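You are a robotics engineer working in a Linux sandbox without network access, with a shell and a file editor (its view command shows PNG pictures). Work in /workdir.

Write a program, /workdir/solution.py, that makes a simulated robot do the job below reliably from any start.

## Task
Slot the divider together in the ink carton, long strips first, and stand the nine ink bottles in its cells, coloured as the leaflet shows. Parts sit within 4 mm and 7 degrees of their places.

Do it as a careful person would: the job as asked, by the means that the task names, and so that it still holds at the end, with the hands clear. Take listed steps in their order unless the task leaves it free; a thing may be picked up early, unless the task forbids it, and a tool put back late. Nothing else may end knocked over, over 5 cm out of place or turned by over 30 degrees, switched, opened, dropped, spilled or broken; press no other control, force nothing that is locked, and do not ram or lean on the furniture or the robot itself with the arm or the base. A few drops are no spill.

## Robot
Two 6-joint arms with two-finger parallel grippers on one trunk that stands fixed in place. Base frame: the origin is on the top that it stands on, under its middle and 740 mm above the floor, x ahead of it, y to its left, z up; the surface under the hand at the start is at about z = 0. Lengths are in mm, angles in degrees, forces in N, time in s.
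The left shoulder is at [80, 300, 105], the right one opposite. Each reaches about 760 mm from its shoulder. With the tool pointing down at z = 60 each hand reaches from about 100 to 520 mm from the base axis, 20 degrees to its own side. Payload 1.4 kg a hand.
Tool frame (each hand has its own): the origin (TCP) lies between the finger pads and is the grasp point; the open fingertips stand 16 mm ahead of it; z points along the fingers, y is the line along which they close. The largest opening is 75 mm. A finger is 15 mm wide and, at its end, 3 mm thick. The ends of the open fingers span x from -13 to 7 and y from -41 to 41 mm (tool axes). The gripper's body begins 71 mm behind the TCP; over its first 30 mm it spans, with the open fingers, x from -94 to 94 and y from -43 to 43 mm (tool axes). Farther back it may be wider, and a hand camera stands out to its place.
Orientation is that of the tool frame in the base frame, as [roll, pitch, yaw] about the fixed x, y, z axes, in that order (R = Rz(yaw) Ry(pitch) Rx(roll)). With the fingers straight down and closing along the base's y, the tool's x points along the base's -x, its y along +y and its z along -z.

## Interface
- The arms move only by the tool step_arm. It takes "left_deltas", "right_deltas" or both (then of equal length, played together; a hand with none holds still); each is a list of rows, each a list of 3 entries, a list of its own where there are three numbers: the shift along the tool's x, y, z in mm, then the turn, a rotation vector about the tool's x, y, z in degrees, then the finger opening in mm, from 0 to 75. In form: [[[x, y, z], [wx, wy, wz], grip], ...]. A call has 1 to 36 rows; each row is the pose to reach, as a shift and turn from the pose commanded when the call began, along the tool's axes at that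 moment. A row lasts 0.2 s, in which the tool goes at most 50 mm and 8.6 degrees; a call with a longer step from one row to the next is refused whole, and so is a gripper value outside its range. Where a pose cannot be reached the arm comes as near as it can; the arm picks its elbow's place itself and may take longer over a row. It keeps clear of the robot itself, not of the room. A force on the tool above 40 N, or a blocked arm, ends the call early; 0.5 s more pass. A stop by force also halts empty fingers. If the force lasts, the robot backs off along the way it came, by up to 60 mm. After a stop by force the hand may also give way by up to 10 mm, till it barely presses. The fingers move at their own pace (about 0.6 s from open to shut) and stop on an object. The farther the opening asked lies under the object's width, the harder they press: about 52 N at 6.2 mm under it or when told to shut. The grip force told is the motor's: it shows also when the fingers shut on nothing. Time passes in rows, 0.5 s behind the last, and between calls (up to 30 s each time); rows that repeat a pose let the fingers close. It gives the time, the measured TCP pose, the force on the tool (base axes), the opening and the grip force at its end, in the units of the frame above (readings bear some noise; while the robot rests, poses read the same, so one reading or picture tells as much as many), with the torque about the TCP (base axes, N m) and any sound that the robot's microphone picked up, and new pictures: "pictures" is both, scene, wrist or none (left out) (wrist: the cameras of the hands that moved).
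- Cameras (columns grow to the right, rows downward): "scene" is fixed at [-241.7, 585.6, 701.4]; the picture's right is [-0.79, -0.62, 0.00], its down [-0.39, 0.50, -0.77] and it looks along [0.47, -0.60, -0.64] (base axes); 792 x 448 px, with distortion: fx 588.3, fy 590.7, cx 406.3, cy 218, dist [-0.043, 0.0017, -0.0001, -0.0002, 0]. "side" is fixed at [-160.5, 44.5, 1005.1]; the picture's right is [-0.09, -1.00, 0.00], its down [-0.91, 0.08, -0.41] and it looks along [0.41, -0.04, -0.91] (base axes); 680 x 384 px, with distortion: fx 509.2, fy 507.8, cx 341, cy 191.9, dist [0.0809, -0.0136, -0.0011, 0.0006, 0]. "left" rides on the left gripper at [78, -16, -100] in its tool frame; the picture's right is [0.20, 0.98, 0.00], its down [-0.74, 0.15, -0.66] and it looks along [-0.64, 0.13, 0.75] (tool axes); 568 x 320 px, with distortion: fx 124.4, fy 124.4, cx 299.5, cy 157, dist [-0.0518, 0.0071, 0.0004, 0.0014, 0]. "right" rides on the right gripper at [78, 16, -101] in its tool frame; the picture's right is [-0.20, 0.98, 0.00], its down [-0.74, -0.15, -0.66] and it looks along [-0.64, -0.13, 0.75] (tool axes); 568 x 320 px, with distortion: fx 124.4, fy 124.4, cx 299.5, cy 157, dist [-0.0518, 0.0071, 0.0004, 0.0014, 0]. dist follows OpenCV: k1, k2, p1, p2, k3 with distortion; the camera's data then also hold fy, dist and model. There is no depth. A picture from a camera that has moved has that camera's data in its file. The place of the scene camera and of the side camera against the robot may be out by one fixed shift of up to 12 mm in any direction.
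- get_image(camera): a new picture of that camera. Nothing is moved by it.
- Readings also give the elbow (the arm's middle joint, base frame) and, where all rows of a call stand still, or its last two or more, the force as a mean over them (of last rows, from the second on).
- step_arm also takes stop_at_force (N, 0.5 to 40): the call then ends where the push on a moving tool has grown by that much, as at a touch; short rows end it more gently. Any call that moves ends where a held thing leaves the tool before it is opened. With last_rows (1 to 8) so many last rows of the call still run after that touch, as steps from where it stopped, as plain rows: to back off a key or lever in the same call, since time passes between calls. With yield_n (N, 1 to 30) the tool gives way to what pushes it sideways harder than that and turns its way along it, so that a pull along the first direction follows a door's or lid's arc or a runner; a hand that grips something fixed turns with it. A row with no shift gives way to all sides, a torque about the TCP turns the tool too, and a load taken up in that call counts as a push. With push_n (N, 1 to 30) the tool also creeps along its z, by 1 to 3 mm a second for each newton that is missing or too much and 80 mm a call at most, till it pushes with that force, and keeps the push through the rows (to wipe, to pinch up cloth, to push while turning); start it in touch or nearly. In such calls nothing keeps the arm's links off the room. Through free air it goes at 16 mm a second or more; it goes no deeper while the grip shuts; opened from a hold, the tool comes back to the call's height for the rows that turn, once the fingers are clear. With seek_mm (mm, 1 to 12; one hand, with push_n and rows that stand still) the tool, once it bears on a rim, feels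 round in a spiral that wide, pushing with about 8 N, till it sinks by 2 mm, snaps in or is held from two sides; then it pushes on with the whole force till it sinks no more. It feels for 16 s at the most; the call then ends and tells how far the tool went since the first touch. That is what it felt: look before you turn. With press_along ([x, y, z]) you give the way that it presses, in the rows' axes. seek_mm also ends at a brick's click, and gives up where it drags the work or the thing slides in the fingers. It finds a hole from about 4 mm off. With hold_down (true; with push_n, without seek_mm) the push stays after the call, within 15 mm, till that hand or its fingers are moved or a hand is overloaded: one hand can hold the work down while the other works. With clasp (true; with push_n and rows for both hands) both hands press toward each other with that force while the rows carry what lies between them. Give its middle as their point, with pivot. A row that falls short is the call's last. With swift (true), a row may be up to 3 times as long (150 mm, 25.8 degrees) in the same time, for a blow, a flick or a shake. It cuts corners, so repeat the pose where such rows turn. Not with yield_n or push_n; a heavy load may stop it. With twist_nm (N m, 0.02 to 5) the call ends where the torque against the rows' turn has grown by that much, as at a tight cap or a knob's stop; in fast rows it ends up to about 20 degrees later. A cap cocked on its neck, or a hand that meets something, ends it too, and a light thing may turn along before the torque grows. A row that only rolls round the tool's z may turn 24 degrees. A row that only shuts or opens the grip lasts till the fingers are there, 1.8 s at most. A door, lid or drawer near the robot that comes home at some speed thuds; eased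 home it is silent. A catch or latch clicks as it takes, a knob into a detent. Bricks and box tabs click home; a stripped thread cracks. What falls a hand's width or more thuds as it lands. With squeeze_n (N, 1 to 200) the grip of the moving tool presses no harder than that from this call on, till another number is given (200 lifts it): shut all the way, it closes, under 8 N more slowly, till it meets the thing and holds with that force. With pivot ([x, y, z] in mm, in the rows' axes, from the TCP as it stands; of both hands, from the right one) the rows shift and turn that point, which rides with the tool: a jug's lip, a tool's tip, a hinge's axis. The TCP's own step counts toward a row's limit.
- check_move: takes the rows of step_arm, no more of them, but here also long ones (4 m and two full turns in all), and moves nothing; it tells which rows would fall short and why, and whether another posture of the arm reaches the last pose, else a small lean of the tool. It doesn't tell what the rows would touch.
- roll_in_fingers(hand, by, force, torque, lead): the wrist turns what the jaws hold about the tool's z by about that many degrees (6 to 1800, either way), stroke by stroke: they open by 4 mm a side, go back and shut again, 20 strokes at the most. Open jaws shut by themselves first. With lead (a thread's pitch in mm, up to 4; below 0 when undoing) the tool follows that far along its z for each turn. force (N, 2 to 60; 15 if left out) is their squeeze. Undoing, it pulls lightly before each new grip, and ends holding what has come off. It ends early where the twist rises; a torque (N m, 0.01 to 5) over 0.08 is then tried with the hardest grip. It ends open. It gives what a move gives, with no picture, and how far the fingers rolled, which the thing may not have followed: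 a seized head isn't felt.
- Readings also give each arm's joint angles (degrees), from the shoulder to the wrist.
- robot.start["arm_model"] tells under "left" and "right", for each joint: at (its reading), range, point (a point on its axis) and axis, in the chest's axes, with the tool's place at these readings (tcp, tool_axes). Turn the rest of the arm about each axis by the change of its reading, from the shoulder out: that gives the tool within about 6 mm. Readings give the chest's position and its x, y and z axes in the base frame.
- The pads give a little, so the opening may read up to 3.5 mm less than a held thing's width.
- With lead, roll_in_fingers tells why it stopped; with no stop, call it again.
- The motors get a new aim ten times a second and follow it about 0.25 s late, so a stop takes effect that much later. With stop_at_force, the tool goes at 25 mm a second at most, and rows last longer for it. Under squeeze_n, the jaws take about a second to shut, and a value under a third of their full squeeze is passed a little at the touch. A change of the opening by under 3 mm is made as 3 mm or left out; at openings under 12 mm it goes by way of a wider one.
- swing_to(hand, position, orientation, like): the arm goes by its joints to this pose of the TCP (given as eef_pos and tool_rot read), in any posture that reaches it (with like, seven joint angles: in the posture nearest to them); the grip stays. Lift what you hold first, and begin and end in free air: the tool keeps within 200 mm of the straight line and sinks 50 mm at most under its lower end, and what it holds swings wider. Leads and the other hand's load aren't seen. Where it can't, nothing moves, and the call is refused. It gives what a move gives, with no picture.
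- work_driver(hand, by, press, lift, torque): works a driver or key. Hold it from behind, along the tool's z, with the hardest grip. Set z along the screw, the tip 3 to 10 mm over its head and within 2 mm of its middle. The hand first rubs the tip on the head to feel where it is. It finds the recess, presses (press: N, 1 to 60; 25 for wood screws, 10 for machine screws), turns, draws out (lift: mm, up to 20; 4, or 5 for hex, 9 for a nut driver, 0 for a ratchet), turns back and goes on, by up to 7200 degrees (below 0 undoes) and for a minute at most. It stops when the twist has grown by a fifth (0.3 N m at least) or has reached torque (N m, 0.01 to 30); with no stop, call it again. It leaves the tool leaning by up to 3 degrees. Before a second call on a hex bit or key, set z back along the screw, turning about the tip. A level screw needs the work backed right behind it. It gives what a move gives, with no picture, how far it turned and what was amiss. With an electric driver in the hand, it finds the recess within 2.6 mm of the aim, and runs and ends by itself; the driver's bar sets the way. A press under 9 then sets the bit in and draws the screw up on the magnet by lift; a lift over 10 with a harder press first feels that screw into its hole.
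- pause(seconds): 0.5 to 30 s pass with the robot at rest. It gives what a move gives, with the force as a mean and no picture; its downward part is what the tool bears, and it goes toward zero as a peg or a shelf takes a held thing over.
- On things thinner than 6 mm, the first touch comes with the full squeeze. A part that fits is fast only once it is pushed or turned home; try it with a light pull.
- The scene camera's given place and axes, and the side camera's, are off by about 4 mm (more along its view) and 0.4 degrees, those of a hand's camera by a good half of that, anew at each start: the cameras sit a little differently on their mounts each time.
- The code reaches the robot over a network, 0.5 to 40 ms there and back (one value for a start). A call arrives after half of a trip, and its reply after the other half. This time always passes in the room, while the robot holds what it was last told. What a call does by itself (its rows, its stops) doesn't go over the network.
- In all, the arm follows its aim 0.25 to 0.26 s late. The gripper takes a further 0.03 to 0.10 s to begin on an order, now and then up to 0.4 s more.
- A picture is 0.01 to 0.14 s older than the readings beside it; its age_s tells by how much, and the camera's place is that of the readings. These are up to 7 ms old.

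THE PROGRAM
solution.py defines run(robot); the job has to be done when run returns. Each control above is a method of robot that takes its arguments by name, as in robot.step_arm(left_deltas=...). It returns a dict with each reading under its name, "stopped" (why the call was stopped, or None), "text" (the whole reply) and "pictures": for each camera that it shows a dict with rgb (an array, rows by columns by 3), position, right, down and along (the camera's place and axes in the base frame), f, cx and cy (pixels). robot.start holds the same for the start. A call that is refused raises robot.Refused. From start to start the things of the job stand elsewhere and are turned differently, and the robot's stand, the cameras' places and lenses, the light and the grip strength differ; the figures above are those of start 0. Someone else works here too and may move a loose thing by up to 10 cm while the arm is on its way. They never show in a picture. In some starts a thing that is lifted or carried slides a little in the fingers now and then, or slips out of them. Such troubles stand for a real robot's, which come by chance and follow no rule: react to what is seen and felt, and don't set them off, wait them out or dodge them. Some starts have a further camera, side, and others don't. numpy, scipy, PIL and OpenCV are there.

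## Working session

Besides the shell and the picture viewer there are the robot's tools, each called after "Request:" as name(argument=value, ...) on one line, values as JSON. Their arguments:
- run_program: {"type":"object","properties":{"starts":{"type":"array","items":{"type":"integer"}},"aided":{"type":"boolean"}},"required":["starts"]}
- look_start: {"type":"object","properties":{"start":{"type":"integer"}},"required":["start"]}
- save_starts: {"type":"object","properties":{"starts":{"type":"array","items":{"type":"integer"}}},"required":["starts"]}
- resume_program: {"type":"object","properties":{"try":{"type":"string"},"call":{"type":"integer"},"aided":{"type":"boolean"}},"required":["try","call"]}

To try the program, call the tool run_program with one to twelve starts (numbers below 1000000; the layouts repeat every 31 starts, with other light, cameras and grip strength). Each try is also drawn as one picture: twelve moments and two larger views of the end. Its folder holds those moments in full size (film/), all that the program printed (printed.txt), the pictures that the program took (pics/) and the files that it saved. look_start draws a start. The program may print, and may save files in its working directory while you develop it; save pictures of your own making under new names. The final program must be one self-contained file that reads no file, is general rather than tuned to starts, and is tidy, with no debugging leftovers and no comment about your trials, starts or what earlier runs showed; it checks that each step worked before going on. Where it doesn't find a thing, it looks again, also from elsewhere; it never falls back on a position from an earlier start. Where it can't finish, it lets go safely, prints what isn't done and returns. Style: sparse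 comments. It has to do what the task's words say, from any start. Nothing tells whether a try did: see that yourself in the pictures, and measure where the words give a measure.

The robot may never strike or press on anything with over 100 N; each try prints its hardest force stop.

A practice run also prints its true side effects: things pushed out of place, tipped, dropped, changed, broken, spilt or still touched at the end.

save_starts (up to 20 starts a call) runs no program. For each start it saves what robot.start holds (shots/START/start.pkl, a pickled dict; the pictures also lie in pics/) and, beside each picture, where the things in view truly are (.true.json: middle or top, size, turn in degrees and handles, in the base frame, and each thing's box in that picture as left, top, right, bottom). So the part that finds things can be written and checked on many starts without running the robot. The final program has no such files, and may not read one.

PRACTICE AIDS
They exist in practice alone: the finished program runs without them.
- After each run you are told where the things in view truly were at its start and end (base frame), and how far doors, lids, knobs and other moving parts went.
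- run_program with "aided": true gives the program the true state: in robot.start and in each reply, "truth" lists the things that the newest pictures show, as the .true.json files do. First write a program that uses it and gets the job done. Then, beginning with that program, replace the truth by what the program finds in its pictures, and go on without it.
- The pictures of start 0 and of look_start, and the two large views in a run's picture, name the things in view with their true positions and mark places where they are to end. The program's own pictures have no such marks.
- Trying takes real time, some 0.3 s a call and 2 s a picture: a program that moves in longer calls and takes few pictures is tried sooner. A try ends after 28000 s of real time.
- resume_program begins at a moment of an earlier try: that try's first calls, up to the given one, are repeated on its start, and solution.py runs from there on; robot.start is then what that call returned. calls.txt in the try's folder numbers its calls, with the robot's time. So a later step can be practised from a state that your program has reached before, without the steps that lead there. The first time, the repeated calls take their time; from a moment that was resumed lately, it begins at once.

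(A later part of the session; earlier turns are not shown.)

```bash
cd /workdir/dev; cat src/04_arm.py src/05_plan.py
```

```text
# ---------------------------------------------------------------- arms

# How far a joint trails its aim: a fixed part, and a part for each mm of the hand's lever.
FRICTION = np.array([0.36, 0.2, 0.85, 0.75, 0.8, 0.8]) * DEG
LOAD_FRICTION = np.array([0, 0.0026, 0, 0.003, 0, 0]) * DEG
SLACK = np.array([0.15, 0.03, 0.03, 0.05, 0.1, 0.13]) * DEG
SCATTER, LEAST_STEP = 0.2 * DEG, 0.25 * DEG
CARRY = np.radians([0.0, -25, 110, 75, 90, 0])
JOINT_SETS = np.array(list(itertools.product((0, 1), repeat=6))[1:])


class Arm:
    """One arm: its kinematics, and moves that allow for the friction and play in its joints.

    A posture holds the true angles: the readings less the play, plus the estimated errors in value.
    """

    def __init__(self, robot, name):
        self.robot, self.name = robot, name
        model, chest = robot.start["arm_model"][name], np.array(robot.start["chest position"]) * EZ
        self.real = np.linalg.norm(model["axis"], axis=1) > 0.5
        self.zero, self.limits = (np.radians(model[key])[self.real] for key in ("at", "range"))
        self.points = np.array(model["point"])[self.real] + chest
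        self.axes = unit(np.array(model["axis"])[self.real])
        self.tcp = pose(np.array(model["tcp"]) + chest, rotvec(np.array(model["tool_axes"]).T))
        self.mount = inverse(self.tcp) @ View(robot.start["pictures"][name]).frame
        self.value, self.play, self.joints = np.zeros(6), np.zeros(6), self.zero
        self.lag = np.c_[np.zeros(6), np.ones(6)]
        self.lag_spread = np.tile(np.diag([0.2 * DEG, 0.15]) ** 2, (6, 1, 1))
        self.grip = self.opening = 75.0
        self.aim, self.aim_known = self.zero, False

    @property
    def posture(self):
        return self.joints - self.play + self.value

    @property
    def frame(self):
        return self.tool(self.posture)

    def camera(self, change=0.0):
        return self.tool(self.posture + change) @ self.mount

    def links(self, joints):
        """How each link has moved from the model's posture, for any number of postures."""
        angles = (np.asarray(joints) - self.zero)[..., None, None]
        cross = np.cross(np.eye(3), self.axes[:, None])
        moves = np.zeros(angles.shape[:-2] + (4, 4))
        moves[..., :3, :3] = np.eye(3) + np.sin(angles) * cross + (1 - np.cos(angles)) * (cross @ cross)
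        moves[..., :3, 3] = self.points - (moves[..., :3, :3] @ self.points[..., None])[..., 0]
        moves[..., 3, 3] = 1
        for k in range(1, 6):
            moves[..., k, :, :] = moves[..., k - 1, :, :] @ moves[..., k, :, :]
        return moves

    def tool(self, joints):
        return self.links(joints)[..., 5, :, :] @ self.tcp

    def pivots(self, links):
        return (links[..., :3, :3] @ self.points[..., None])[..., 0] + links[..., :3, 3]

    def slopes(self, links):
        """The TCP's shift and the tool's turn, in base axes, for a turn of each joint."""
        axes = (links[..., :3, :3] @ self.axes[..., None])[..., 0]
        levers = (links[..., 5:, :, :] @ self.tcp)[..., :3, 3] - self.pivots(links)
        return np.concatenate([np.cross(axes, levers), axes], -1).swapaxes(-1, -2)

    def solve(self, goals):
        """Postures for tool frames, and how far each is from a joint's stop (below 0 if out of reach)."""
        shape, goals = np.shape(goals)[:-2], np.reshape(goals, (-1, 4, 4))
        joints = np.tile(np.radians([0.0, 10, 100, 60, 90, 0]), (len(goals), 1))
        away = goals[:, :2, 3] - 45 * goals[:, :2, 0] - 165 * goals[:, :2, 2] - self.points[0, :2]
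        joints[:, 0] = np.arctan2(away[:, 1], away[:, 0]) * self.axes[0, 2]
        for _ in range(12):
            links = self.links(joints)
            tool = links[:, 5] @ self.tcp
            error = np.c_[goals[:, :3, 3] - tool[:, :3, 3], rotvec(goals[:, :3, :3] @ tool[:, :3, :3].swapaxes(1, 2))]
            miss = (abs(error) * [1, 1, 1, 200, 200, 200]).max(1)
            if miss.max() < 0.01:
                break
            step = np.linalg.solve(self.slopes(links) + 1e-9 * np.eye(6), error[..., None])[..., 0]
            step /= np.maximum(abs(step[:, :5]).max(1, keepdims=True) / 0.5, 1)
            joints = np.clip(joints + step, *(self.limits + [-0.2, 0.2]).T)
        return joints.reshape(shape + (6,)), np.where(miss < 0.1, self.room(joints), -1.0).reshape(shape)

    def room(self, postures):
        """The least angle left to a stop, to a stretched elbow or to a straight wrist."""
        low = np.maximum(self.limits[:, 0], np.radians([-180, -180, 22, -180, 30, -180]))
        high = np.minimum(self.limits[:, 1], np.radians([180, 180, 165, 180, 150, 180]))
        return np.minimum(postures - self.value - low, high - postures + self.value).min(-1)

    def note(self, reply):
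        joints = np.radians(reply[self.name + "_joint angles"])[self.real]
        miss = reply[self.name + "_eef_pos"] - self.tool(joints)[:3, 3]
        joints += np.linalg.pinv(self.slopes(self.links(joints))[:3]) @ miss
        self.play = np.clip(self.play + joints - self.joints, -SLACK, SLACK)
        self.joints, self.opening = joints, reply[self.name + "_grip_width"]

    def restate_aim(self):
        """Rows count from the commanded pose, which is known again only after a swing."""
        frame = self.tool(self.joints)
        angles = Rotation.from_matrix(frame[:3, :3]).as_euler("xyz", degrees=True)
        like = np.zeros(len(self.real))
        like[self.real] = np.degrees(self.joints)
        self.aim, self.aim_known = self.joints, True
        with contextlib.suppress(self.robot.Refused):
            self.note(self.robot.swing_to(hand=self.name, position=frame[:3, 3].tolist(),
                                          orientation=angles.tolist(), like=like.tolist()))
        self.lag[:, 0] = 0

    def send(self, aims, **options):
        aims = np.vstack([self.aim, np.clip(aims, *(self.limits + [0.003, -0.003]).T)])
        strides = [between(*self.tool(pair)) / limits(44, 7.5) for pair in zip(aims, aims[1:])]
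        counts = [int(np.linalg.norm(stride.reshape(2, 3), axis=1).max()) + 1 for stride in strides]
        aims = np.vstack([np.linspace(a, b, n + 1)[1:] for a, b, n in zip(aims, aims[1:], counts)])
        for first in range(0, len(aims), 22):
            batch = aims[first:first + 22]
            steps = [between(self.tool(self.aim), frame) for frame in self.tool(batch)]
            rows = [[step[:3].tolist(), np.degrees(step[3:]).tolist(), float(self.grip)] for step in steps]
            reply = self.robot.step_arm(**{self.name + "_deltas": rows}, pictures="none", **options)
            self.aim = batch[-1]
            self.note(reply)
            if reply["stopped"]:
                self.aim, self.aim_known = self.joints, False
                raise Failed(reply["stopped"])
            if abs(self.aim - self.joints).max() > 5 * DEG:
                self.aim_known = False
                raise Failed("the %s arm is held back" % self.name)

    def follow(self, path, pace, learn=False):
        """Goes through the postures at no more than pace mm a row, leading each joint by its lag."""
        path = np.vstack([self.posture, path])
        dense = np.vstack([np.linspace(a, b, 12, endpoint=False) for a, b in zip(path, path[1:])] + [path[-1:]])
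        frames = self.tool(dense)
        steps = np.array([between(a, b) for a, b in zip(frames, frames[1:])])
        turn = np.clip(pace / 2, 1, 6) * DEG
        rows = np.maximum(np.linalg.norm(steps[:, :3], axis=1) / pace, np.linalg.norm(steps[:, 3:], axis=1) / turn)
        rows = np.r_[0, np.cumsum(rows + 1e-9)]
        speeds = np.ones(int(np.ceil(rows[-1])))
        if len(speeds) > 2:
            speeds = np.r_[0.4, speeds, 0.4]
        at = np.cumsum(speeds) / speeds.sum() * rows[-1]
        sag, gain = self.lag.T
        resting = (self.aim + self.joints + sag) / 2
        aims, way, last = [], np.zeros(6), path[0]
        for goal in np.stack([np.interp(at, rows, angles) for angles in dense.T], -1):
            friction = FRICTION + LOAD_FRICTION * abs(self.slopes(self.links(goal))[2])
            moved = abs(goal - last) > 0.1 * DEG
            way, last = np.where(moved, np.sign(goal - last), way), np.where(moved, goal, last)
            aims.append(np.where(way, goal - self.value + sag + way * (gain * friction + SLACK), resting))
        self.send(np.array(aims))
        self.lag_spread[:, 0, 0] += (0.04 * DEG) ** 2 + min(0.02 * abs(path[-1] - path[0])[:4].max(), 0.2 * DEG) ** 2
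        self.log = (path[0], path[-1], way, moved, len(aims), learn) #DEV
        if learn:
            self.learn_lag(way * moved * friction)

    def learn_lag(self, friction):
        for k in np.flatnonzero(friction):
            share, spread = np.array([1.0, friction[k]]), self.lag_spread[k]
            gain = spread @ share / (share @ spread @ share + SCATTER ** 2)
            self.lag[k] += gain * np.clip(self.aim[k] - self.joints[k] - share @ self.lag[k], -3 * SCATTER, 3 * SCATTER)
            self.lag_spread[k] = spread - np.outer(gain, share @ spread)

    def steer(self, goal, carried, tolerance, tries=8, learn=True):
        """Brings a frame that rides with the tool to the goal, moving only the joints that are worth it."""
        def error(change):
            return between(goal, self.tool(self.posture + change) @ carried) / tolerance

        for _ in range(tries):
            miss = error(0.0)
            if abs(miss).max() < 1:
                break
            slopes = np.stack([error(d) - miss for d in np.eye(6) * 1e-3], -1) * 1e3 * JOINT_SETS[:, None]
            steps = -np.linalg.pinv(slopes) @ miss
            steps = np.sign(steps) * np.maximum(abs(steps), LEAST_STEP) * JOINT_SETS
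            left = (miss + (slopes @ steps[..., None])[..., 0]) ** 2
            blur = ((slopes * SCATTER) ** 2).sum(-1)
            self.follow([self.posture + steps[(left + left ** 2 + blur).sum(1).argmin()]], 6.0, learn)
        return abs(error(0.0)).max()

    def set_grip(self, opening, **options):
        """Takes any push out of the arm first, so that it does not spring as the fingers move."""
        self.send(np.array([self.joints + self.lag[:, 0]] * 2))
        self.grip = opening
        self.send(np.array([self.aim] * 2), **options)

# ---------------------------------------------------------------- planning

# How the top of a lift may give way toward the arm: the angle, and the height that it pivots about.
LEANS = [(0, 0), (5 * DEG, 0), (12 * DEG, 0), (25 * DEG, 0), (20 * DEG, 170)]


def hand_spheres(arm, opening):
    """The hand as spheres (x, y, z, radius) in the tool frame."""
    rows = [(x, side * (opening + thick) / 2, z, thick / 2) for side in (-1, 1) for z, thick, xs in [
        (14, 4, (5, -3)), (6, 4, (5, -4, -11)), (-3, 5, (4, -7, -18)), (-13, 7, (4, -11, -26)),
        (-25, 12, (1, -19, -38)), (-38, 17, (-1, -25, -50)), (-52, 24, (-5, -30, -55, -78))] for x in xs]
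    rows += [(x, y, -77, 15) for x in (-81, -56, -31, -7) for y in (-29, 0, 29)]
    rows += [(-45, 0, -110, 35), (-45, 0, -160, 48), (15, 0, -100, 22), (52, 0, -105, 22)]
    return np.array(rows + [(91, 19 * np.sign(arm.mount[1, 3]), -115, 24)], float)


def body(arm, postures, spheres):
    """Centres and radii of the spheres that ride with the tool, then of the forearm's and the upper arm's."""
    links = arm.links(postures)
    tool, pivots = links[..., 5, :, :] @ arm.tcp, arm.pivots(links)
    hand = spheres[:, :3] @ tool[..., :3, :3].swapaxes(-1, -2) + tool[..., None, :3, 3]
    limbs = [np.linspace(pivots[..., k, :], pivots[..., k - 1, :], count, endpoint=False, axis=-2)
             for k, count in [(4, 2), (3, 5), (2, 7)]]
    return np.concatenate([hand] + limbs, -2), np.r_[spheres[:, 3], np.full(14, 45.0)]


def gap_to(solids, centres, radii):
    """The least gap between a set of spheres and the solids."""
    low, high = centres.reshape(-1, 3).min(0), centres.reshape(-1, 3).max(0)
    corners, gap = grid(*zip(low, high)), np.full(centres.shape[:-2], 60.0)
    for solid in solids:
        normals, offsets = solid.planes[:, :3].T, solid.planes[:, 3]
        if (corners @ normals + offsets).min(0).max() < 80:
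            gap = np.minimum(gap, ((centres @ normals + offsets).max(-1) - radii).min(-1))
    return gap


def clearance(arm, postures, spheres, solids):
    """The least gap to the solids, to the arm's own upper part and to its foot, for each posture."""
    centres, radii = body(arm, postures, spheres)
    hand, upper = centres[..., :len(spheres), None, :], centres[..., None, -7:, :]
    foot = arm.points[0] * [1, 1, 0] + np.outer([20, 60, 100], EZ)
    own = np.minimum(np.linalg.norm(hand - upper, axis=-1).min(-1) - 42,
                     np.linalg.norm(hand - foot, axis=-1).min(-1) - 72)
    return np.minimum((own - spheres[:, 3]).min(-1), gap_to(solids, centres, radii))


def grasp(point, tilt):
    """A thing's frame in the tool's, if the fingers meet that point of it, swung toward its x by tilt."""
    return inverse(pose(point, (0, np.pi - tilt, 0)) @ pose((-1, 0, -8)))


def column(arm, frame, heights, lean):
    """A thing's frames as it is lifted straight up; above the third height it leans toward the arm."""
    outward = unit((frame[:3, 3] - arm.points[0]) * [1, 1, 0])
    pivot, frames = frame[:3, 3] + lean[1] * EZ, []
    for height in heights:
        angle = lean[0] * max(height - heights[2], 0) / (heights[-1] - heights[2])
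        frames.append(pose(pivot + height * EZ, np.cross(outward, EZ) * angle) @ pose(-pivot) @ frame)
    return np.array(frames)


def rate(arm, frames, carried, opening, load, solids):
    """The cost of each run of frames, infinite where the arm cannot hold a thing so.

    The first three frames of a run are close work and need more room; the load must be clear in the rest.
    """
    postures, room = arm.solve(frames @ inverse(carried))
    room = np.minimum(room[:, :3].min(1) - 1.5 * DEG, room.min(1))
    costs, usable = np.full(len(frames), np.inf), np.flatnonzero(room > 1 * DEG)
    if len(usable):
        gaps = clearance(arm, postures[usable], hand_spheres(arm, opening), solids).min(1)
        upper = frames[usable, 3:]
        if upper.size:
            centres = load[:, :3] @ upper[..., :3, :3].swapaxes(-1, -2) + upper[..., None, :3, 3]
            gaps = np.minimum(gaps, gap_to(solids, centres, load[:, 3]).min(1) + 3)
        strain = abs(postures[usable, 0, 4:] - CARRY[4:]) @ [1.0, 0.25] + 3 * np.exp(-room[usable] / (3 * DEG))
        costs[usable] = np.where(gaps > -1.5, strain + 5 * np.exp(-gaps / 4) + 2 * np.maximum(1 - gaps, 0), np.inf)
    return costs


def best_columns(arm, seats, heights, *hold):
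    """For each of a thing's frames, the cheapest way to lift it from there, and that cost."""
    frames = np.array([[column(arm, seat, heights, lean) for lean in LEANS] for seat in seats])
    costs = rate(arm, frames.reshape(-1, len(heights), 4, 4), *hold).reshape(len(seats), -1)
    costs += [1.5 * angle + height / 300 for angle, height in LEANS]
    stretch = max(np.linalg.norm((seats[0][:3, 3] - arm.points[0])[:2]) - 400, 0) / 200
    return frames[np.arange(len(seats)), costs.argmin(1)], costs.min(1) + stretch


def route(arm, goal, spheres, solids):
    """Postures that lead to the goal, drawing in and up on the way as far as is needed."""
    def drawn(posture, share):
        return posture + share * (CARRY - posture) * [0, 1, 1, 1, 1, 0]

    start, options = arm.posture, []
    for first, second, late in itertools.product((0, 0.3, 0.6, 1), (0, 0.3, 0.6, 1), (0, 1)):
        path = np.array([start, drawn(start, first), drawn(goal, second), goal])
        if late:
            path[1:3, 5] = 0
        dense = np.concatenate([np.linspace(a, b, n) for a, b, n in zip(path, path[1:], (8, 20, 8))])
        gaps = clearance(arm, dense, spheres, solids)
        length = abs(np.diff(path, axis=0)).max(1).sum()
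        options.append((np.mean(np.exp(-np.maximum(gaps, -30) / 10)) + 0.02 * length, gaps.min(), gaps[0], path[1:]))
    _, least, first, path = min(options, key=lambda option: option[0])
    if least < min(first, 2.0) - 0.5:
        raise Failed("no clear way for the %s arm" % arm.name)
    return path
```

```bash
cd /workdir/dev; cat src/06_scene.py
```

```text
# ---------------------------------------------------------------- what stands where

BOTTLES = {ink: BottleModel(ink) for ink in INKS}
BOTTLE_BULK = [hull(np.vstack([ring(21.5, 0, 8), ring(21.5, 50, 8), ring(15.2, 61, 8)])),
               hull(np.vstack([ring(15.2, 0, 8), ring(15.2, BOTTLE_HEIGHT, 8)]))]
POLE = [hull(np.vstack([ring(55, 0, 8), ring(55, 85, 8)])), hull(np.vstack([ring(38, 0, 8), ring(32, 900, 8)]))]
# How a bottle may come to rest on or against the carton and the stand: its middle's height, and its slope in degrees.
ATTITUDES = {"carton": [(66, 0), (63, 27), (63, -27), (63, 55), (57, -50), (44, 90), (44, -90), (87, 90), (40, 40), (40, -40)],
             "stand": [(42, 0), (61, 90), (30, 22), (30, -22)]}
LEAFLET_BULK = [hull(np.vstack([on_sheet([-215, 215], [0, 300]), on_sheet([-215, 215], 0) + 140 * EX]))]


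class Thing:
    """Something that stands on the table; value holds its x, y and yaw.

    doubt is how far off these may be when it is first seen, and jitter how far they may creep between looks.
    """

    doubt, jitter = np.array([60, 60, 15 * DEG]), np.array([1, 1, 0.5 * DEG])

    def __init__(self, name, model, value):
        self.name, self.model, self.value, self.contents = name, model, np.array(value, float), []
        self.votes, self.score, self.lost = 0, 0.0, False

    @property
    def frame(self):
        return self.frame_at(self.value)

    @property
    def round(self):
        return self.name in INKS

    def frame_at(self, value):
        return on_table(*value)

    def bulk(self):
        return placed(BOTTLE_BULK if self.name in INKS else self.model.solids + self.contents, self.frame)

    def seek(self, view, reach, swing, step=6.0):
        """The value near its own that the picture suits best, and how well."""
        attitude = self.frame_at(np.r_[0, 0, 0, self.value[3:]])

        def sample(eye):
            groups = swatches(self.model, apply(inverse(attitude), eye))
            return {hue: apply(attitude, points) for hue, points in groups.items()}

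        place, score = search(view, sample, self.value[:3], reach, 0 if self.round else swing, step)
        return np.r_[place, self.value[3:]], score


class Fallen(Thing):
    """A bottle that has fallen; value holds its middle's x and y, its cap's heading, its height and its slope."""

    round, jitter = False, np.array([1.5, 1.5, DEG, 0.2, 0.2 * DEG])

    def __init__(self, ink, place, heading=0.0, height=BOTTLE_RADIUS, slope=0.0):
        super().__init__(ink, BOTTLES[ink], [*place, heading, height, slope])
        self.doubt = np.r_[Thing.doubt, (0.5, 0.5 * DEG) if height == BOTTLE_RADIUS else (10, 12 * DEG)]

    def frame_at(self, value):
        x, y, heading, height, slope = value
        return on_table(x, y, heading) @ pose(height * EZ, (np.pi / 2 - slope) * EY) @ pose(-BOTTLE_HEIGHT / 2 * EZ)


def standing(ink, place):
    return Thing(ink, BOTTLES[ink], [*place, 0])


class FixedCamera:
    """value holds the shift and turn of its true place from the given one."""

    def __init__(self, name, picture):
        self.name, self.given, self.value = name, View(picture).frame, np.zeros(6)


def nearest(things, place, reach):
    distances = {thing: np.linalg.norm(thing.value[:2] - place) for thing in things}
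    return min((thing for thing in things if distances[thing] < reach), key=distances.get, default=None)


def arm_bulk(arm, posture):
    centres, radii = body(arm, posture, hand_spheres(arm, arm.opening))
    points = centres[:, None] + radii[:, None, None] * grid(*[(-0.75, 0.75)] * 3)
    return [hull(points[part].reshape(-1, 3)) for part in (np.s_[:-14], np.s_[-14:-11], np.s_[-12:-6], np.s_[-7:])]


class Scene:
    """One Kalman filter over the things' places, the arms' joint errors and the fixed cameras' errors."""

    def __init__(self, robot):
        self.robot, self.rows, self.spread = robot, {}, np.zeros((0, 0))
        self.arms = [Arm(robot, name) for name in ("left", "right")]
        self.cameras = [FixedCamera(name, picture) for name, picture in robot.start["pictures"].items()
                        if name not in ("left", "right")]
        for arm in self.arms:
            self.add(arm, np.radians([1.5, 2, 2, 2, 2, 1.5]))
        for camera in self.cameras:
            self.add(camera, [7.0] * 3 + [0.4 * DEG] * 3)
        self.pictured = {arm: arm.joints for arm in self.arms}
        self.mounts = {arm: [] for arm in self.arms}
        self.things, self.carton, self.stand, self.views, self.upset = [], None, None, [], False
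        self.leaflet, self.leaflet_score, self.charts = None, 0.0, Counter()

    @property
    def bottles(self):
        return [thing for thing in self.things if thing.name in INKS]

    @property
    def chart_known(self):
        return max(self.charts.values(), default=0) > 1

    def add(self, member, sigmas):
        self.rows[member] = len(self.spread) + np.arange(len(sigmas))
        self.spread = np.pad(self.spread, (0, len(sigmas)))
        self.loosen(member, sigmas)

    def loosen(self, member, sigmas):
        self.spread[self.rows[member], self.rows[member]] += np.square(sigmas)

    def look(self, eye):
        reply = self.robot.get_image(camera=eye.name)
        view = View(reply["pictures"][eye.name])
        view.eye, view.hand = eye, []
        view.room = POLE + [solid for arm in self.arms if arm is not eye for solid in arm_bulk(arm, arm.posture)]
        if eye in self.arms:
            eye.opening = reply.get(eye.name + "_grip_width", eye.opening)
            self.reply = reply #DEV
            if eye.opening > 70:
                self.find_fingers(view, eye)
            links = eye.posture - eye.value
            view.place = lambda value: eye.tool(links + value) @ eye.mount
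            view.hand = placed(hand_solids(eye.opening), inverse(eye.mount), 2.0)
            view.joints = eye.joints
        else:
            view.place = functools.partial(nudged, eye.given)
        self.prepare(view)
        return view

    def find_fingers(self, view, arm):
        """Sets the camera's place on the hand by where it sees the open fingers."""
        spread = np.diag([3.0] * 3 + [0.001] * 3) ** 2
        found = fit(view, finger_model(75.0), inverse(arm.mount), spread, reaches=(4, 3, 2, 1.5))
        if found.support > 0.55:
            self.mounts[arm].append(inverse(found.frame)[:3, 3])
            arm.mount[:3, 3] = np.median(self.mounts[arm], 0)

    def prepare(self, view, *subjects):
        """Brings the view's place up to date, and lists what may hide the subjects in it."""
        view.frame = view.place(view.eye.value)
        solids = view.room + [solid for thing in self.things for solid in
                              (placed(thing.contents, thing.frame, 1.5) if thing in subjects else thing.bulk())]
        if self.leaflet is not None:
            solids += placed(LEAFLET_BULK, self.leaflet)
        view.in_front = view.hand + placed(solids, inverse(view.frame))

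    def fit_thing(self, view, thing, start, spread):
        """The fit, how unlikely it is, and the filter's change and new spread with it."""
        def relative(change):
            return inverse(view.place(view.eye.value + change[:6])) @ thing.frame_at(thing.value + change[6:])

        rows = np.r_[self.rows[view.eye], self.rows[thing]]
        guess = relative(np.zeros(len(rows)))
        slopes = np.stack([between(guess, relative(d)) for d in np.eye(len(rows)) * 1e-4], -1) * 1e4
        pixel = np.linalg.norm(guess[:3, 3]) / view.focal[0]
        noise = pixel * np.repeat([0.2, (0.7 if thing.name in INKS else 0.15) * DEG], 3)
        expected = slopes @ spread[np.ix_(rows, rows)] @ slopes.T + np.diag(noise ** 2)
        found = fit(view, thing.model, guess, expected, inverse(view.frame) @ thing.frame_at(start))
        prior, away = np.linalg.inv(expected), between(guess, found.frame)
        gain = spread[:, rows] @ slopes.T @ prior
        gained = expected - np.linalg.inv(prior + found.information)
        return found, away @ prior @ away, gain @ away, spread - gain @ gained @ gain.T

    def observe(self, view, thing, start, least):
        """Fits the thing's model to the picture and takes the result in; False if it does not fit."""
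        if view.eye in self.arms and view.joints is not self.pictured[view.eye]:
            # The links flex by a share of the joints' travel.
            self.loosen(view.eye, np.hypot(0.05 * DEG, 0.012 * (view.joints - self.pictured[view.eye])))
            self.pictured[view.eye] = view.joints
        self.prepare(view, thing)
        moved = self.spread.copy()
        moved[self.rows[thing], self.rows[thing]] += thing.doubt ** 2
        for spread in (self.spread, moved):
            found, surprise, change, spread = self.fit_thing(view, thing, start, spread)
            self.last = found, surprise #DEV
            if found.support >= least and found.count >= 12 and surprise < 30:
                self.spread, thing.lost = spread, False
                for member, rows in self.rows.items():
                    member.value = member.value + change[rows]
                self.prepare(view)
                return True
        return False

    def enter(self, view, thing, least):
        """Takes a newly seen thing in, if its model fits."""
        self.add(thing, thing.doubt)
        if not self.observe(view, thing, thing.value, least):
            del self.rows[thing]
            return False
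        self.things.append(thing)
        return True

    def forget(self, thing):
        self.things = [other for other in self.things if other is not thing]

    def discover(self, views, name, model, swing, least):
        """Takes the carton or the stand in from the view that shows it best."""
        options = []
        for view in views:
            self.prepare(view)
            for place in blobs(view, "card", 30, 110, 0.3, 3):
                pixel = np.linalg.norm(view.frame[:3, 3] - [*place, 0]) / view.focal[0]
                if pixel < 4.5 and not nearest([thing for thing in (self.carton, self.stand) if thing], place, 100):
                    thing = Thing(name, model, [*place, 0])
                    thing.value, score = thing.seek(view, 45, swing, 9.0)
                    options.append((score - 0.03 * pixel, view, thing))
        for score, view, thing in sorted(options, key=lambda option: -option[0]):
            if score > 0.56 and self.enter(view, thing, least):
                return thing
        return None

    def locate(self, view, thing, reaches):
        """Looks for a known thing in ever wider rounds about its place, and takes it in if it is there."""
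        for reach in reaches:
            self.prepare(view, thing)
            start, score = thing.seek(view, reach, reach / 3 * DEG) if reach else (thing.value, 1.0)
            if score > 0.5 and self.observe(view, thing, start, 0.62 if thing is self.carton else 0.55):
                return True
        return False

    def spot_leaflet(self, view):
        view.frame, view.in_front = view.place(view.eye.value), []
        place, score = search(view, leaflet_swatches, (480, -80, 0), (170, 480), 10 * DEG, 8.0)
        chart, margin = read_chart(view, on_table(*place))
        margin *= max(Counter(chart).values()) < 7
        if score + 0.15 * margin > max(self.leaflet_score, 0.75):
            self.leaflet, self.leaflet_score = on_table(*place), score + 0.15 * margin
        if score > 0.6 and margin > 0.1:
            self.charts[chart] += margin

    def fallen(self, view, ink, place):
        """The fallen bottle that best explains a patch of ink which shows over this place, if any does."""
        def merit(option):
            spread = np.diag(limits(8, (10, 10, 0.01)) ** 2)
            found = fit(view, option.model, inverse(view.frame) @ option.frame, spread)
            return option.score + 0.25 * found.support + 0.03 * (option.value[3] == BOTTLE_RADIUS)

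        eye, options = view.frame[:3, 3], []
        attitudes = [(thing, *each) for thing in (self.carton, self.stand) if self.over(thing, place, 35)
                     for each in ATTITUDES[thing.name]]
        for thing, height, slope in attitudes + [(None, BOTTLE_RADIUS, 0)]:
            option = Fallen(ink, place + (place - eye[:2]) * (60 - height) / (eye[2] - 60), 0.0, height, slope * DEG)
            option.value, option.score = option.seek(view, 36, np.pi * (abs(slope) < 90))
            middle, leaning = option.value[:2], abs(slope) % 90 and height <= 40
            possible = self.over(thing, middle, 30 if leaning else 8) if thing else True
            possible &= height > 40 or not self.over(self.carton, middle, 0)
            axis = apply(inverse(view.frame) @ option.frame, np.outer([8, 24, 40, 56, 72], EZ))
            if possible and option.score > (0.74 if height > 40 else 0.8) and self.seated(view, ink, axis).mean() < 0.7:
                options.append(option)
        self.last_options = [(o, merit(o)) for o in options] #DEV
        return max(options, key=merit, default=None)

    def seated(self, view, ink, points):
        """Whether the lines of sight to points in the camera's frame meet bottles of this ink in their cells."""
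        solids = [solid for thing in self.things for solid in placed(thing.contents, thing.frame, 2.0) if solid.hue == ink]
        return cast(np.zeros(3), points, placed(solids, inverse(view.frame)))[1] >= 0

    def spot_bottles(self, view):
        """Finds the bottles in view, and drops those that are plainly no longer there."""
        seen = [bottle for bottle in self.bottles if not bottle.round and self.locate(view, bottle, (0,))]
        for ink in INKS:
            self.prepare(view)
            for place in blobs(view, ink, 60, 30, 0.4, 10):
                known = [bottle for bottle in self.bottles if bottle.name == ink]
                self.prepare(view, nearest([bottle for bottle in known if bottle not in seen], place, 80))
                point = apply(inverse(view.frame), [(*place, 60)])
                if view.visible(point * 0.9 if self.upset else point).all() and not self.seated(view, ink, point).any():
                    seen.append(self.spot_bottle(view, ink, place, known, seen))
        for bottle in sorted(self.bottles, key=lambda bottle: bottle.score):
            bottle.votes = min(bottle.votes + 1, 2) if bottle in seen else bottle.votes - 2 * self.absent(view, bottle)
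            twins = [other for other in self.bottles if other is not bottle and other.name == bottle.name]
            if bottle.votes <= 0 or nearest(twins, bottle.value[:2], 25):
                self.forget(bottle)

    def spot_bottle(self, view, ink, place, known, seen):
        found, hidden_by = standing(ink, place), view.in_front
        if not self.over(self.carton, place, 0):
            found.value, found.score = found.seek(view, 36, 0)
        bottle = nearest(known, found.value[:2], 38)
        if bottle and bottle.round and bottle not in seen and found.score > (0.7 if self.upset else 0.55):
            if self.observe(view, bottle, found.value, 0.5):
                bottle.score = max(bottle.score, found.score)
                return bottle
        sharp = np.linalg.norm(view.frame[:3, 3] - [*place, 60]) < 3.2 * view.focal[0]
        if self.upset and sharp and found.score < 0.88:
            view.in_front = hidden_by
            other = self.fallen(view, ink, place)
            if other and other.score > found.score + 0.03:
                found, bottle = other, nearest(known, other.value[:2], 38)
        if bottle in seen and bottle or found.score <= max(0.66, bottle.score if bottle else 0):
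            return None
        things = self.things
        self.forget(bottle)
        if self.enter(view, found, 0.55):
            return found
        self.things = things
        return None

    @staticmethod
    def over(thing, place, margin):
        half = (CARTON if thing and thing.name == "carton" else STAND)[:2] / 2
        return bool(thing) and (abs(apply(inverse(thing.frame), [*place, 0])[:2]) < half + margin).all()

    def absent(self, view, bottle):
        """Whether the view shows the bottle's place well, and none of its ink there."""
        self.prepare(view, bottle)
        points = apply(inverse(view.frame) @ bottle.frame, np.vstack([ring(8, z, 4) for z in (50, 62, 74)]))
        clear = view.visible(points).all() and np.linalg.norm(points[0]) < 3.5 * view.focal[0]
        return clear and view.read(view.match(bottle.name), view.project(points)).mean() < 0.15

    def digest(self, views):
        self.views += views
        if not self.chart_known:
            for view in views:
                self.spot_leaflet(view)
        self.carton = self.carton or self.discover(views, "carton", carton_model(), 90 * DEG, 0.8)
        self.stand = self.stand or self.discover(views, "stand", stand_model(range(4)), 180 * DEG, 0.6)
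        for view in views:
            for thing in filter(None, (self.carton, self.stand)):
                self.locate(view, thing, (120 if thing.lost else 60,))
            self.spot_bottles(view)

    def spots(self, arm):
        """Places in the arm's reach where the last survey showed bare table, the roomiest first."""
        xs, ys = np.arange(-40, 640, 10.0), np.arange(-800, 600, 10.0)
        places, votes = grid(xs, ys), 0.0
        for view in self.views:
            self.prepare(view)
            points = apply(inverse(view.frame), np.c_[places, np.zeros(len(places))])
            votes += view.visible(points) * (view.read(view.match("table"), view.project(points)) - 0.4)
        room = 10 * distance_transform_edt(np.pad((votes > 0).reshape(len(xs), len(ys)), 1))[1:-1, 1:-1].ravel()
        awkward = abs(np.linalg.norm(places - arm.points[0, :2], axis=1) - 340)
        chosen = []
        for k in np.argsort(0.3 * awkward + 0.1 * np.linalg.norm(places - self.carton.value[:2], axis=1) - np.minimum(room, 90)):
            if room[k] > 45 and awkward[k] < 150 and all(np.linalg.norm(places[k] - other) > 70 for other in chosen):
                chosen.append(places[k])
        self.last_room = room.reshape(len(xs), len(ys)) #DEV
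        return chosen[:10]
```

```bash
cd /workdir/dev; sed -n 1,330p src/07_job.py
```

```text
# ---------------------------------------------------------------- how the parts are handled

STRIP_SEATS = ([pose((0, side * CELL_PITCH[1] / 2, CARD + STRIP_HEIGHT / 2)) for side in (-1, 1)]
               + [pose((side * CELL_PITCH[0] / 2, 0, CARD + STRIP_HEIGHT / 2), 90 * DEG * EZ) for side in (-1, 1)])
CELLS = [pose((*(CELL_PITCH * [k % 3 - 1, 1 - k // 3]), CARD)) for k in range(9)]
PARKED = CARRY - 25 * DEG * np.eye(6)[0]
FAR = np.radians([0.0, -12, 85, 75, 90, 0])
OUTLOOKS = [[(CARRY, 25, 0), (CARRY, 70, 0)], [(FAR, 50, 70), (FAR, 10, -70), (FAR, 0, 70)]]
Part = namedtuple("Part", "kind holder seat")
Lift = namedtuple("Lift", "cost holder frames entry")
Plan = namedtuple("Plan", "cost arm carried part pick place")
NO_LIFT = Lift(np.inf, None, None, None)


def tilt_cost(tilt):
    return 0.012 * abs(tilt - 15) + 0.4 * (tilt > 35)


class Entry:
    """A slanted way into a tight seat: one edge of the part dips in first, on the side that way points to."""

    def __init__(self, kind, seat, way):
        self.kind, self.seat, self.way = kind, seat, way
        self.edges = [seat[:3, 3] * [1, 1, 0] + sign * way * kind.span / 2 + CARD * EZ for sign in (1, -1)]
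        self.sides = np.array([CARTON[2] - CARD if abs(edge @ way) > 60 else STRIP_HEIGHT for edge in self.edges])
        self.angle = np.arcsin((kind.lead + self.sides[1] - self.sides[0]) / kind.span)

    def frame(self, out, depth, share=1.0):
        """The part with a share of the slant, its first edge that deep and that far beyond touching the side."""
        angle = self.angle * share
        out += self.kind.play - max(depth, self.kind.dip) * np.tan(angle)
        shift = out * self.way + (self.sides[0] - depth) * EZ
        return pose(self.edges[0] + shift, np.cross(EZ, self.way) * angle) @ pose(-self.edges[0]) @ self.seat

    def depths(self, frame):
        """How far the first and the second edge lie below the tops of their sides."""
        return self.sides + CARD - apply(frame @ inverse(self.seat), self.edges)[:, 2]


class Strip:
    """lead is how much deeper than the second edge the first one goes in, and gap how far from its side."""

    width, squeeze, wide, ajar, tracker = CARD, 18.0, 28.0, 20.0, Flutes
    play, lead, dip, gap, push, late_slant, slack = 1.0, 15.0, 5.5, 3.5, 1.5, 0.7, 3.5
    pick_heights, place_heights = [0, 22, 45, 65, 85], [0, 30, 60, 75, 90]
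    turns = np.array([0, np.pi])
    # The farther the hand sits toward -x, the less of the strip its camera sees.
    grasps = [(tilt_cost(tilt) + cost, grasp((x - 5 + tilt / 4, 0, 13), tilt * DEG))
              for tilt in (-25, -12, -6, 0, 10, 20, 30, 35, 40, 48)
              for x, cost in [(0, 0), (24, 0.5), (48, 0.7), (-24, 0.9), (-48, 2.5)]]

    def __init__(self, size):
        self.size, self.name, self.model, self.span = size, size + " strip", strip_model(size), STRIP_LENGTH[size]
        self.load = np.c_[grid(np.linspace(-1, 1, 7) * (self.span / 2 - 4), [0], [-17, 17]), np.full(14, 4.0)]

    def entries(self, seat):
        return [(0.0, Entry(self, seat, sign * seat[:3, 0])) for sign in (-1, 1)]

    def shows(self, view, frame):
        return zigzag(view, self.span, frame) > (0.38 if self.size == "long" else 0.7)


class StripToPress(Strip):
    """A strip in its seat, met from above by the shut fingertips."""

    wide, turns = 0.0, np.arange(4) * 90 * DEG
    grasps = [(tilt_cost(tilt), grasp((0, 0, STRIP_HEIGHT / 2 + 8), tilt * DEG)) for tilt in (0, 10, 20, 30)]


class Bottle:
    width, squeeze, wide, ajar, tracker = 2 * CAP_RADIUS, 45.0, 50.0, 36.0, Outline
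    play, lead, dip, gap, push, late_slant, slack = 1.5, 10.0, 5.0, 4.5, 2.0, 0.0, 9.0
    pick_heights, place_heights = [0, 20, 40, 66, 92], [0, 27, 54, 73, 92]
    turns = np.arange(24) * 15 * DEG
    grasps = [(tilt_cost(tilt), grasp((0, 0, 70), tilt * DEG)) for tilt in (-12, -6, 0, 6, 12, 22, 32, 42, 50)]
    load = np.c_[np.vstack([ring(12, 7, 8), ring(12, 40, 8)]), np.full(16, 8.0)]
    span = 2 * BOTTLE_RADIUS

    def __init__(self, ink):
        self.ink, self.name, self.model = ink, ink + " bottle", BOTTLES[ink]

    def entries(self, seat):
        """The cells are tight along y only and are filled from +y on; the camera judges distance least well."""
        options = [Entry(self, seat, way) for way in (-EY, EY)]
        return [(12 * entry.angle ** 2 + 2.0 * (entry.way[1] > 0 and entry.sides[0] == STRIP_HEIGHT)
                 + 0.4 * seat[1, 0] ** 2, entry) for entry in options]

    def shows(self, view, frame):
        found = fit(view, self.model, frame, np.diag(limits((3, 2, 4), (1, 1, 0.01)) ** 2))
        return found.support > 0.45 and found.count >= 10 and between(frame, found.frame)[2] < 7


class BottleByCap(Bottle):
    """A fallen bottle, taken so that it can be stood up."""

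    wide = 44.0
    grasps = [(0.3 * (tilt < 0), grasp((0, 0, 70), tilt * DEG)) for tilt in (-63, -55, -40, -22, 0, 22, 40, 55, 63)]


class BottleByBody(Bottle):
    """A fallen bottle, taken so that it can be laid down another way round."""

    width, wide = 2 * BOTTLE_RADIUS, 62.0
    grasps = [(abs(tilt - 90) / 60 + 0.5 * (z < 30), grasp((0, 0, z), sign * tilt * DEG))
              for tilt in range(54, 127, 18) for sign in (1, -1) for z in (30, 14)]


# ---------------------------------------------------------------- the job

class Job:
    def __init__(self, robot):
        self.robot, self.scene = robot, Scene(robot)
        self.slots, self.strips, self.chart, self.filled = [0, 1, 2, 3], [], (), 0
        self.arm, self.held, self.carried, self.tracker = None, None, None, None
        self.way_out, self.drift, self.stale, self.under_way = [], np.zeros(3), True, False
        self.right = -500.0  # The hands keep out of the room beyond this y, where nothing of the job stands.

    # ---- getting about

    def obstacles(self, arm, without=None):
        scene = self.scene
        self.right = min([self.right] + [thing.value[1] - 200 for thing in scene.things + [without] if thing])
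        solids = POLE + [box((-900, -1500, -100), (1500, 1500, 0)), box((-900, -1500, 0), (-130, 1500, 1500)),
                         box((-900, -1500, 0), (1500, self.right, 1500))]
        if scene.leaflet is not None:
            sheet = on_sheet([-900, 215], [-5, 300])
            solids += placed([hull(np.vstack([sheet, sheet * [0, 1, 1] + 300 * EX])),
                              box((170, -1500, 0), (900, 1500, 1500))], scene.leaflet)
        solids += [solid for other in scene.arms if other is not arm for solid in arm_bulk(other, PARKED)]
        if without and without is scene.stand:
            solids += placed(stand_model(self.slots[1:]).solids, without.frame)
        return solids + [solid for thing in scene.things if thing is not without for solid in thing.bulk()]

    def travel(self, posture):
        arm, self.way_out = self.arm, []
        spheres = hand_spheres(arm, arm.opening)
        if self.held:
            spheres = np.vstack([spheres, np.c_[apply(self.carried, self.held.load[:, :3]), self.held.load[:, 3]]])
        arm.follow(route(arm, posture, spheres, self.obstacles(arm)), 30.0, True)

    def use(self, arm):
        if self.arm not in (None, arm):
            self.travel(PARKED)
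        self.arm = arm

    def postures(self, holder, frames):
        postures, room = self.arm.solve(holder.frame @ np.asarray(frames) @ inverse(self.carried))
        if room.min() < -1 * DEG:
            raise Failed("the place is out of the %s arm's reach" % self.arm.name)
        return postures

    def glide(self, holder, frames, pace, learn=True):
        self.arm.follow(self.postures(holder, frames), pace, learn)

    def steer(self, holder, frame, shift, turn, **options):
        return self.arm.steer(holder.frame @ frame, self.carried, limits(shift, turn), **options)

    def approach(self, lift):
        """Goes to the top of a lift, looks about, and notes the way back out of it."""
        self.travel(self.postures(lift.holder, lift.frames[-1:])[0])
        view = self.check(lift.holder, 15) if lift.holder in self.scene.things else self.look()
        self.scene.spot_bottles(view)
        self.way_out = self.postures(lift.holder, lift.frames)
        return view

    def withdraw(self):
        """Rises straight up at first, then along the lift that the hand came down."""
        arm, way, self.way_out = self.arm, self.way_out, []
        heights = [arm.tool(posture)[2, 3] - arm.frame[2, 3] for posture in way]
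        above = [k for k, height in enumerate(heights) if height > 10]
        if above:
            posture, room = arm.solve(pose(heights[above[0]] * EZ) @ arm.frame)
            arm.follow([posture if room > 0 else way[above[0]]], 7.0)
        if above[1:]:
            arm.follow(way[above[1:]], 15.0, arm.aim_known)

    # ---- looking

    def survey(self):
        """Looks over the table from more and more places, till all that is needed has been found."""
        scene = self.scene
        if self.arm:
            self.travel(PARKED)
        for arm in scene.arms:
            arm.follow([np.r_[arm.posture[0], CARRY[1:]], PARKED], 35.0)
        scene.views, views = [], [scene.look(eye) for eye in scene.cameras + scene.arms]
        for outlooks in OUTLOOKS:
            for arm in scene.arms:
                for posture, heading, roll in outlooks:
                    goal = posture + np.radians([heading, 0, 0, 0, 0, roll])
                    arm.follow([np.r_[arm.posture[0], CARRY[1:5], arm.posture[5]], goal], 35.0, True)
                    views.append(scene.look(arm))
                arm.follow([np.r_[arm.posture[0], CARRY[1:]], PARKED], 35.0, True)
            scene.digest(views)
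            views = []
            self.chart = max(scene.charts, key=scene.charts.get, default=())
            found = scene.carton and scene.stand and not scene.carton.lost and not scene.stand.lost
            if found and scene.chart_known and not self.missing():
                break
        if not (found and self.chart):
            raise Failed("the carton, the stand or the leaflet is nowhere to be seen")
        self.stale = False

    def inspect(self):
        """Pictures from close above the carton, one by one, from each hand that reaches it."""
        part, carried = Part(Bottle(INKS[0]), self.scene.carton, pose(20 * EZ)), grasp((0, 0, 70), 20 * DEG)
        for arm in self.scene.arms:
            lift = self.plan_lift(arm, part, carried, self.obstacles(arm, part.holder))
            if lift.cost < np.inf:
                self.use(arm)
                self.carried, arm.grip = carried, 75.0
                yield self.approach(lift)

    def confirm(self, kind, seat):
        """Whether a picture, from here or else from elsewhere, shows the part in its seat."""
        scene = self.scene
        for view in itertools.chain([self.check(scene.carton, np.inf, True)], self.inspect()):
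            scene.prepare(view)
            if kind.shows(view, inverse(view.frame) @ scene.carton.frame @ seat):
                return True
            scene.upset = True
        return False

    def missing(self):
        wanted = Counter(self.chart[self.filled + isinstance(self.held, Bottle):])
        return wanted - Counter(bottle.name for bottle in self.scene.bottles)

    def look(self):
        """A picture from the working hand, which also tells how the part now sits between the fingers."""
        arm, kind, scene = self.arm, self.held, self.scene
        view = scene.look(arm)
        if kind:
            if arm.opening < 0.5 * kind.width:
                raise Failed("the %s has slipped out" % kind.name)
            scene.prepare(view)
            guess = inverse(arm.mount) @ self.carried
            self.tracker = self.tracker or kind.tracker(view, kind, guess)
            frame, match = self.tracker.find(view, guess, apply(inverse(self.carried), 8 * EZ))
            self.last = match, self.carried, frame, view.in_front #DEV
            if match > 0.55:
                self.carried = arm.mount @ frame
            view.hand = view.hand + placed(kind.model.solids, inverse(arm.mount) @ self.carried, 2.0)
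        return view

    def check(self, thing, leeway, may_be_hidden=False):
        """Measures where the thing stands before the hand; fails if that is not as expected."""
        scene, view = self.scene, self.look()
        if thing.name in INKS:
            scene.observe(view, scene.carton, scene.carton.value, 0.7)
        before = inverse(view.frame) @ thing.frame
        scene.loosen(thing, thing.jitter)
        if not (scene.locate(view, thing, (0, 25) if may_be_hidden else (0, 25, 120)) or may_be_hidden):
            thing.lost = self.stale = True
            if thing.name in INKS:
                scene.forget(thing)
                scene.upset = True
                scene.spot_bottles(view)
                self.stale = bool(self.missing())
            raise Failed("the %s is no longer there" % thing.name)
        moved = np.linalg.norm(between(before, inverse(view.frame) @ thing.frame) * [1, 1, 1, 60, 60, 60 * (thing.name not in INKS)])
        self.out = moved #DEV
        if moved > leeway:
            raise Failed("the %s has moved" % thing.name)
        return view

    # ---- planning

    def plan_lift(self, arm, part, carried, solids):
        kind, frame = part.kind, part.holder.frame
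        seats = [frame @ part.seat @ pose(turn=turn * EZ) for turn in kind.turns]
        frames, costs = best_columns(arm, seats, kind.pick_heights, carried, kind.wide, kind.load, solids)
        return Lift(costs.min(), part.holder, inverse(frame) @ frames[costs.argmin()], None)

    def into(self, kind, target):
        """A goal: for an arm and its grasp, the best way down into a seat in the carton."""
        def goal(arm, carried, solids):
            carton, hold = self.scene.carton, (carried, kind.ajar, kind.load, solids)
            seats = [target @ pose(turn=turn * EZ) for turn in kind.turns]
            frames, costs = best_columns(arm, carton.frame @ seats, kind.place_heights, *hold)
            options = [(costs[k] + cost + 0.15 * entry.way @ self.drift, k, entry)
                       for k in np.flatnonzero(costs < np.inf) for cost, entry in kind.entries(seats[k])]
            if not options:
                return NO_LIFT
            slanted = [[entry.frame(0, kind.lead), entry.frame(-kind.gap, -5)] for _, _, entry in options]
            totals = 0.5 * rate(arm, carton.frame @ np.array(slanted), *hold) + [option[0] for option in options]
            _, k, entry = options[totals.argmin()]
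            return Lift(totals.min(), carton, inverse(carton.frame) @ frames[k], entry)
        return goal

    def aside(self, kind, upright, onward):
        """A goal: the best way to set a bottle on the table so that the onward goal can be reached from there."""
        @functools.cache
        def rests(arm):
            places = self.scene.spots(arm)
            if upright:
                return [standing(kind.ink, place) for place in places]
            return [Fallen(kind.ink, place, np.arctan2(*(arm.points[0, :2] - place)[::-1]) + turn * DEG)
                    for place in places[:5] for turn in (0, -40, 40, -75, 75)]

        @functools.cache
        def next_plan(rest):
            return self.plan(Part((Bottle if upright else BottleByCap)(kind.ink), rest, np.eye(4)), onward)

        def goal(arm, carried, solids):
            lifts = [self.plan_lift(arm, Part(kind, rest, np.eye(4)), carried, solids) for rest in rests(arm)]
            lifts = [lift._replace(cost=lift.cost + rank / len(lifts)) for rank, lift in enumerate(lifts)]
            usable = (lift for lift in sorted(lifts, key=lambda lift: lift.cost)
                      if lift.cost < np.inf and next_plan(lift.holder))
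            return min(itertools.islice(usable, 2), key=lambda lift: lift.cost + next_plan(lift.holder).cost, default=NO_LIFT)
        return goal

    def plan(self, part, goal):
        """The best arm and grasp that take the part from where it is to the goal; None if there is none."""
        best, least, things = None, np.inf, self.scene.things
        if part.holder.name in INKS:
            self.scene.forget(part.holder)
        for arm in self.scene.arms:
            solids = self.obstacles(arm, part.holder)
            for cost, carried in sorted(part.kind.grasps, key=lambda option: option[0]):
                cost += 0.2 * (arm is not self.arm)
                pick = cost < least and self.plan_lift(arm, part, carried, solids)
                place = pick and cost + pick.cost < least and goal(arm, carried, solids)
                if place and cost + pick.cost + place.cost < least:
                    least = cost + pick.cost + place.cost
                    best = Plan(least, arm, carried, part, pick, place)
        self.scene.things = things
        return best

    def goals(self, kind, target):
```

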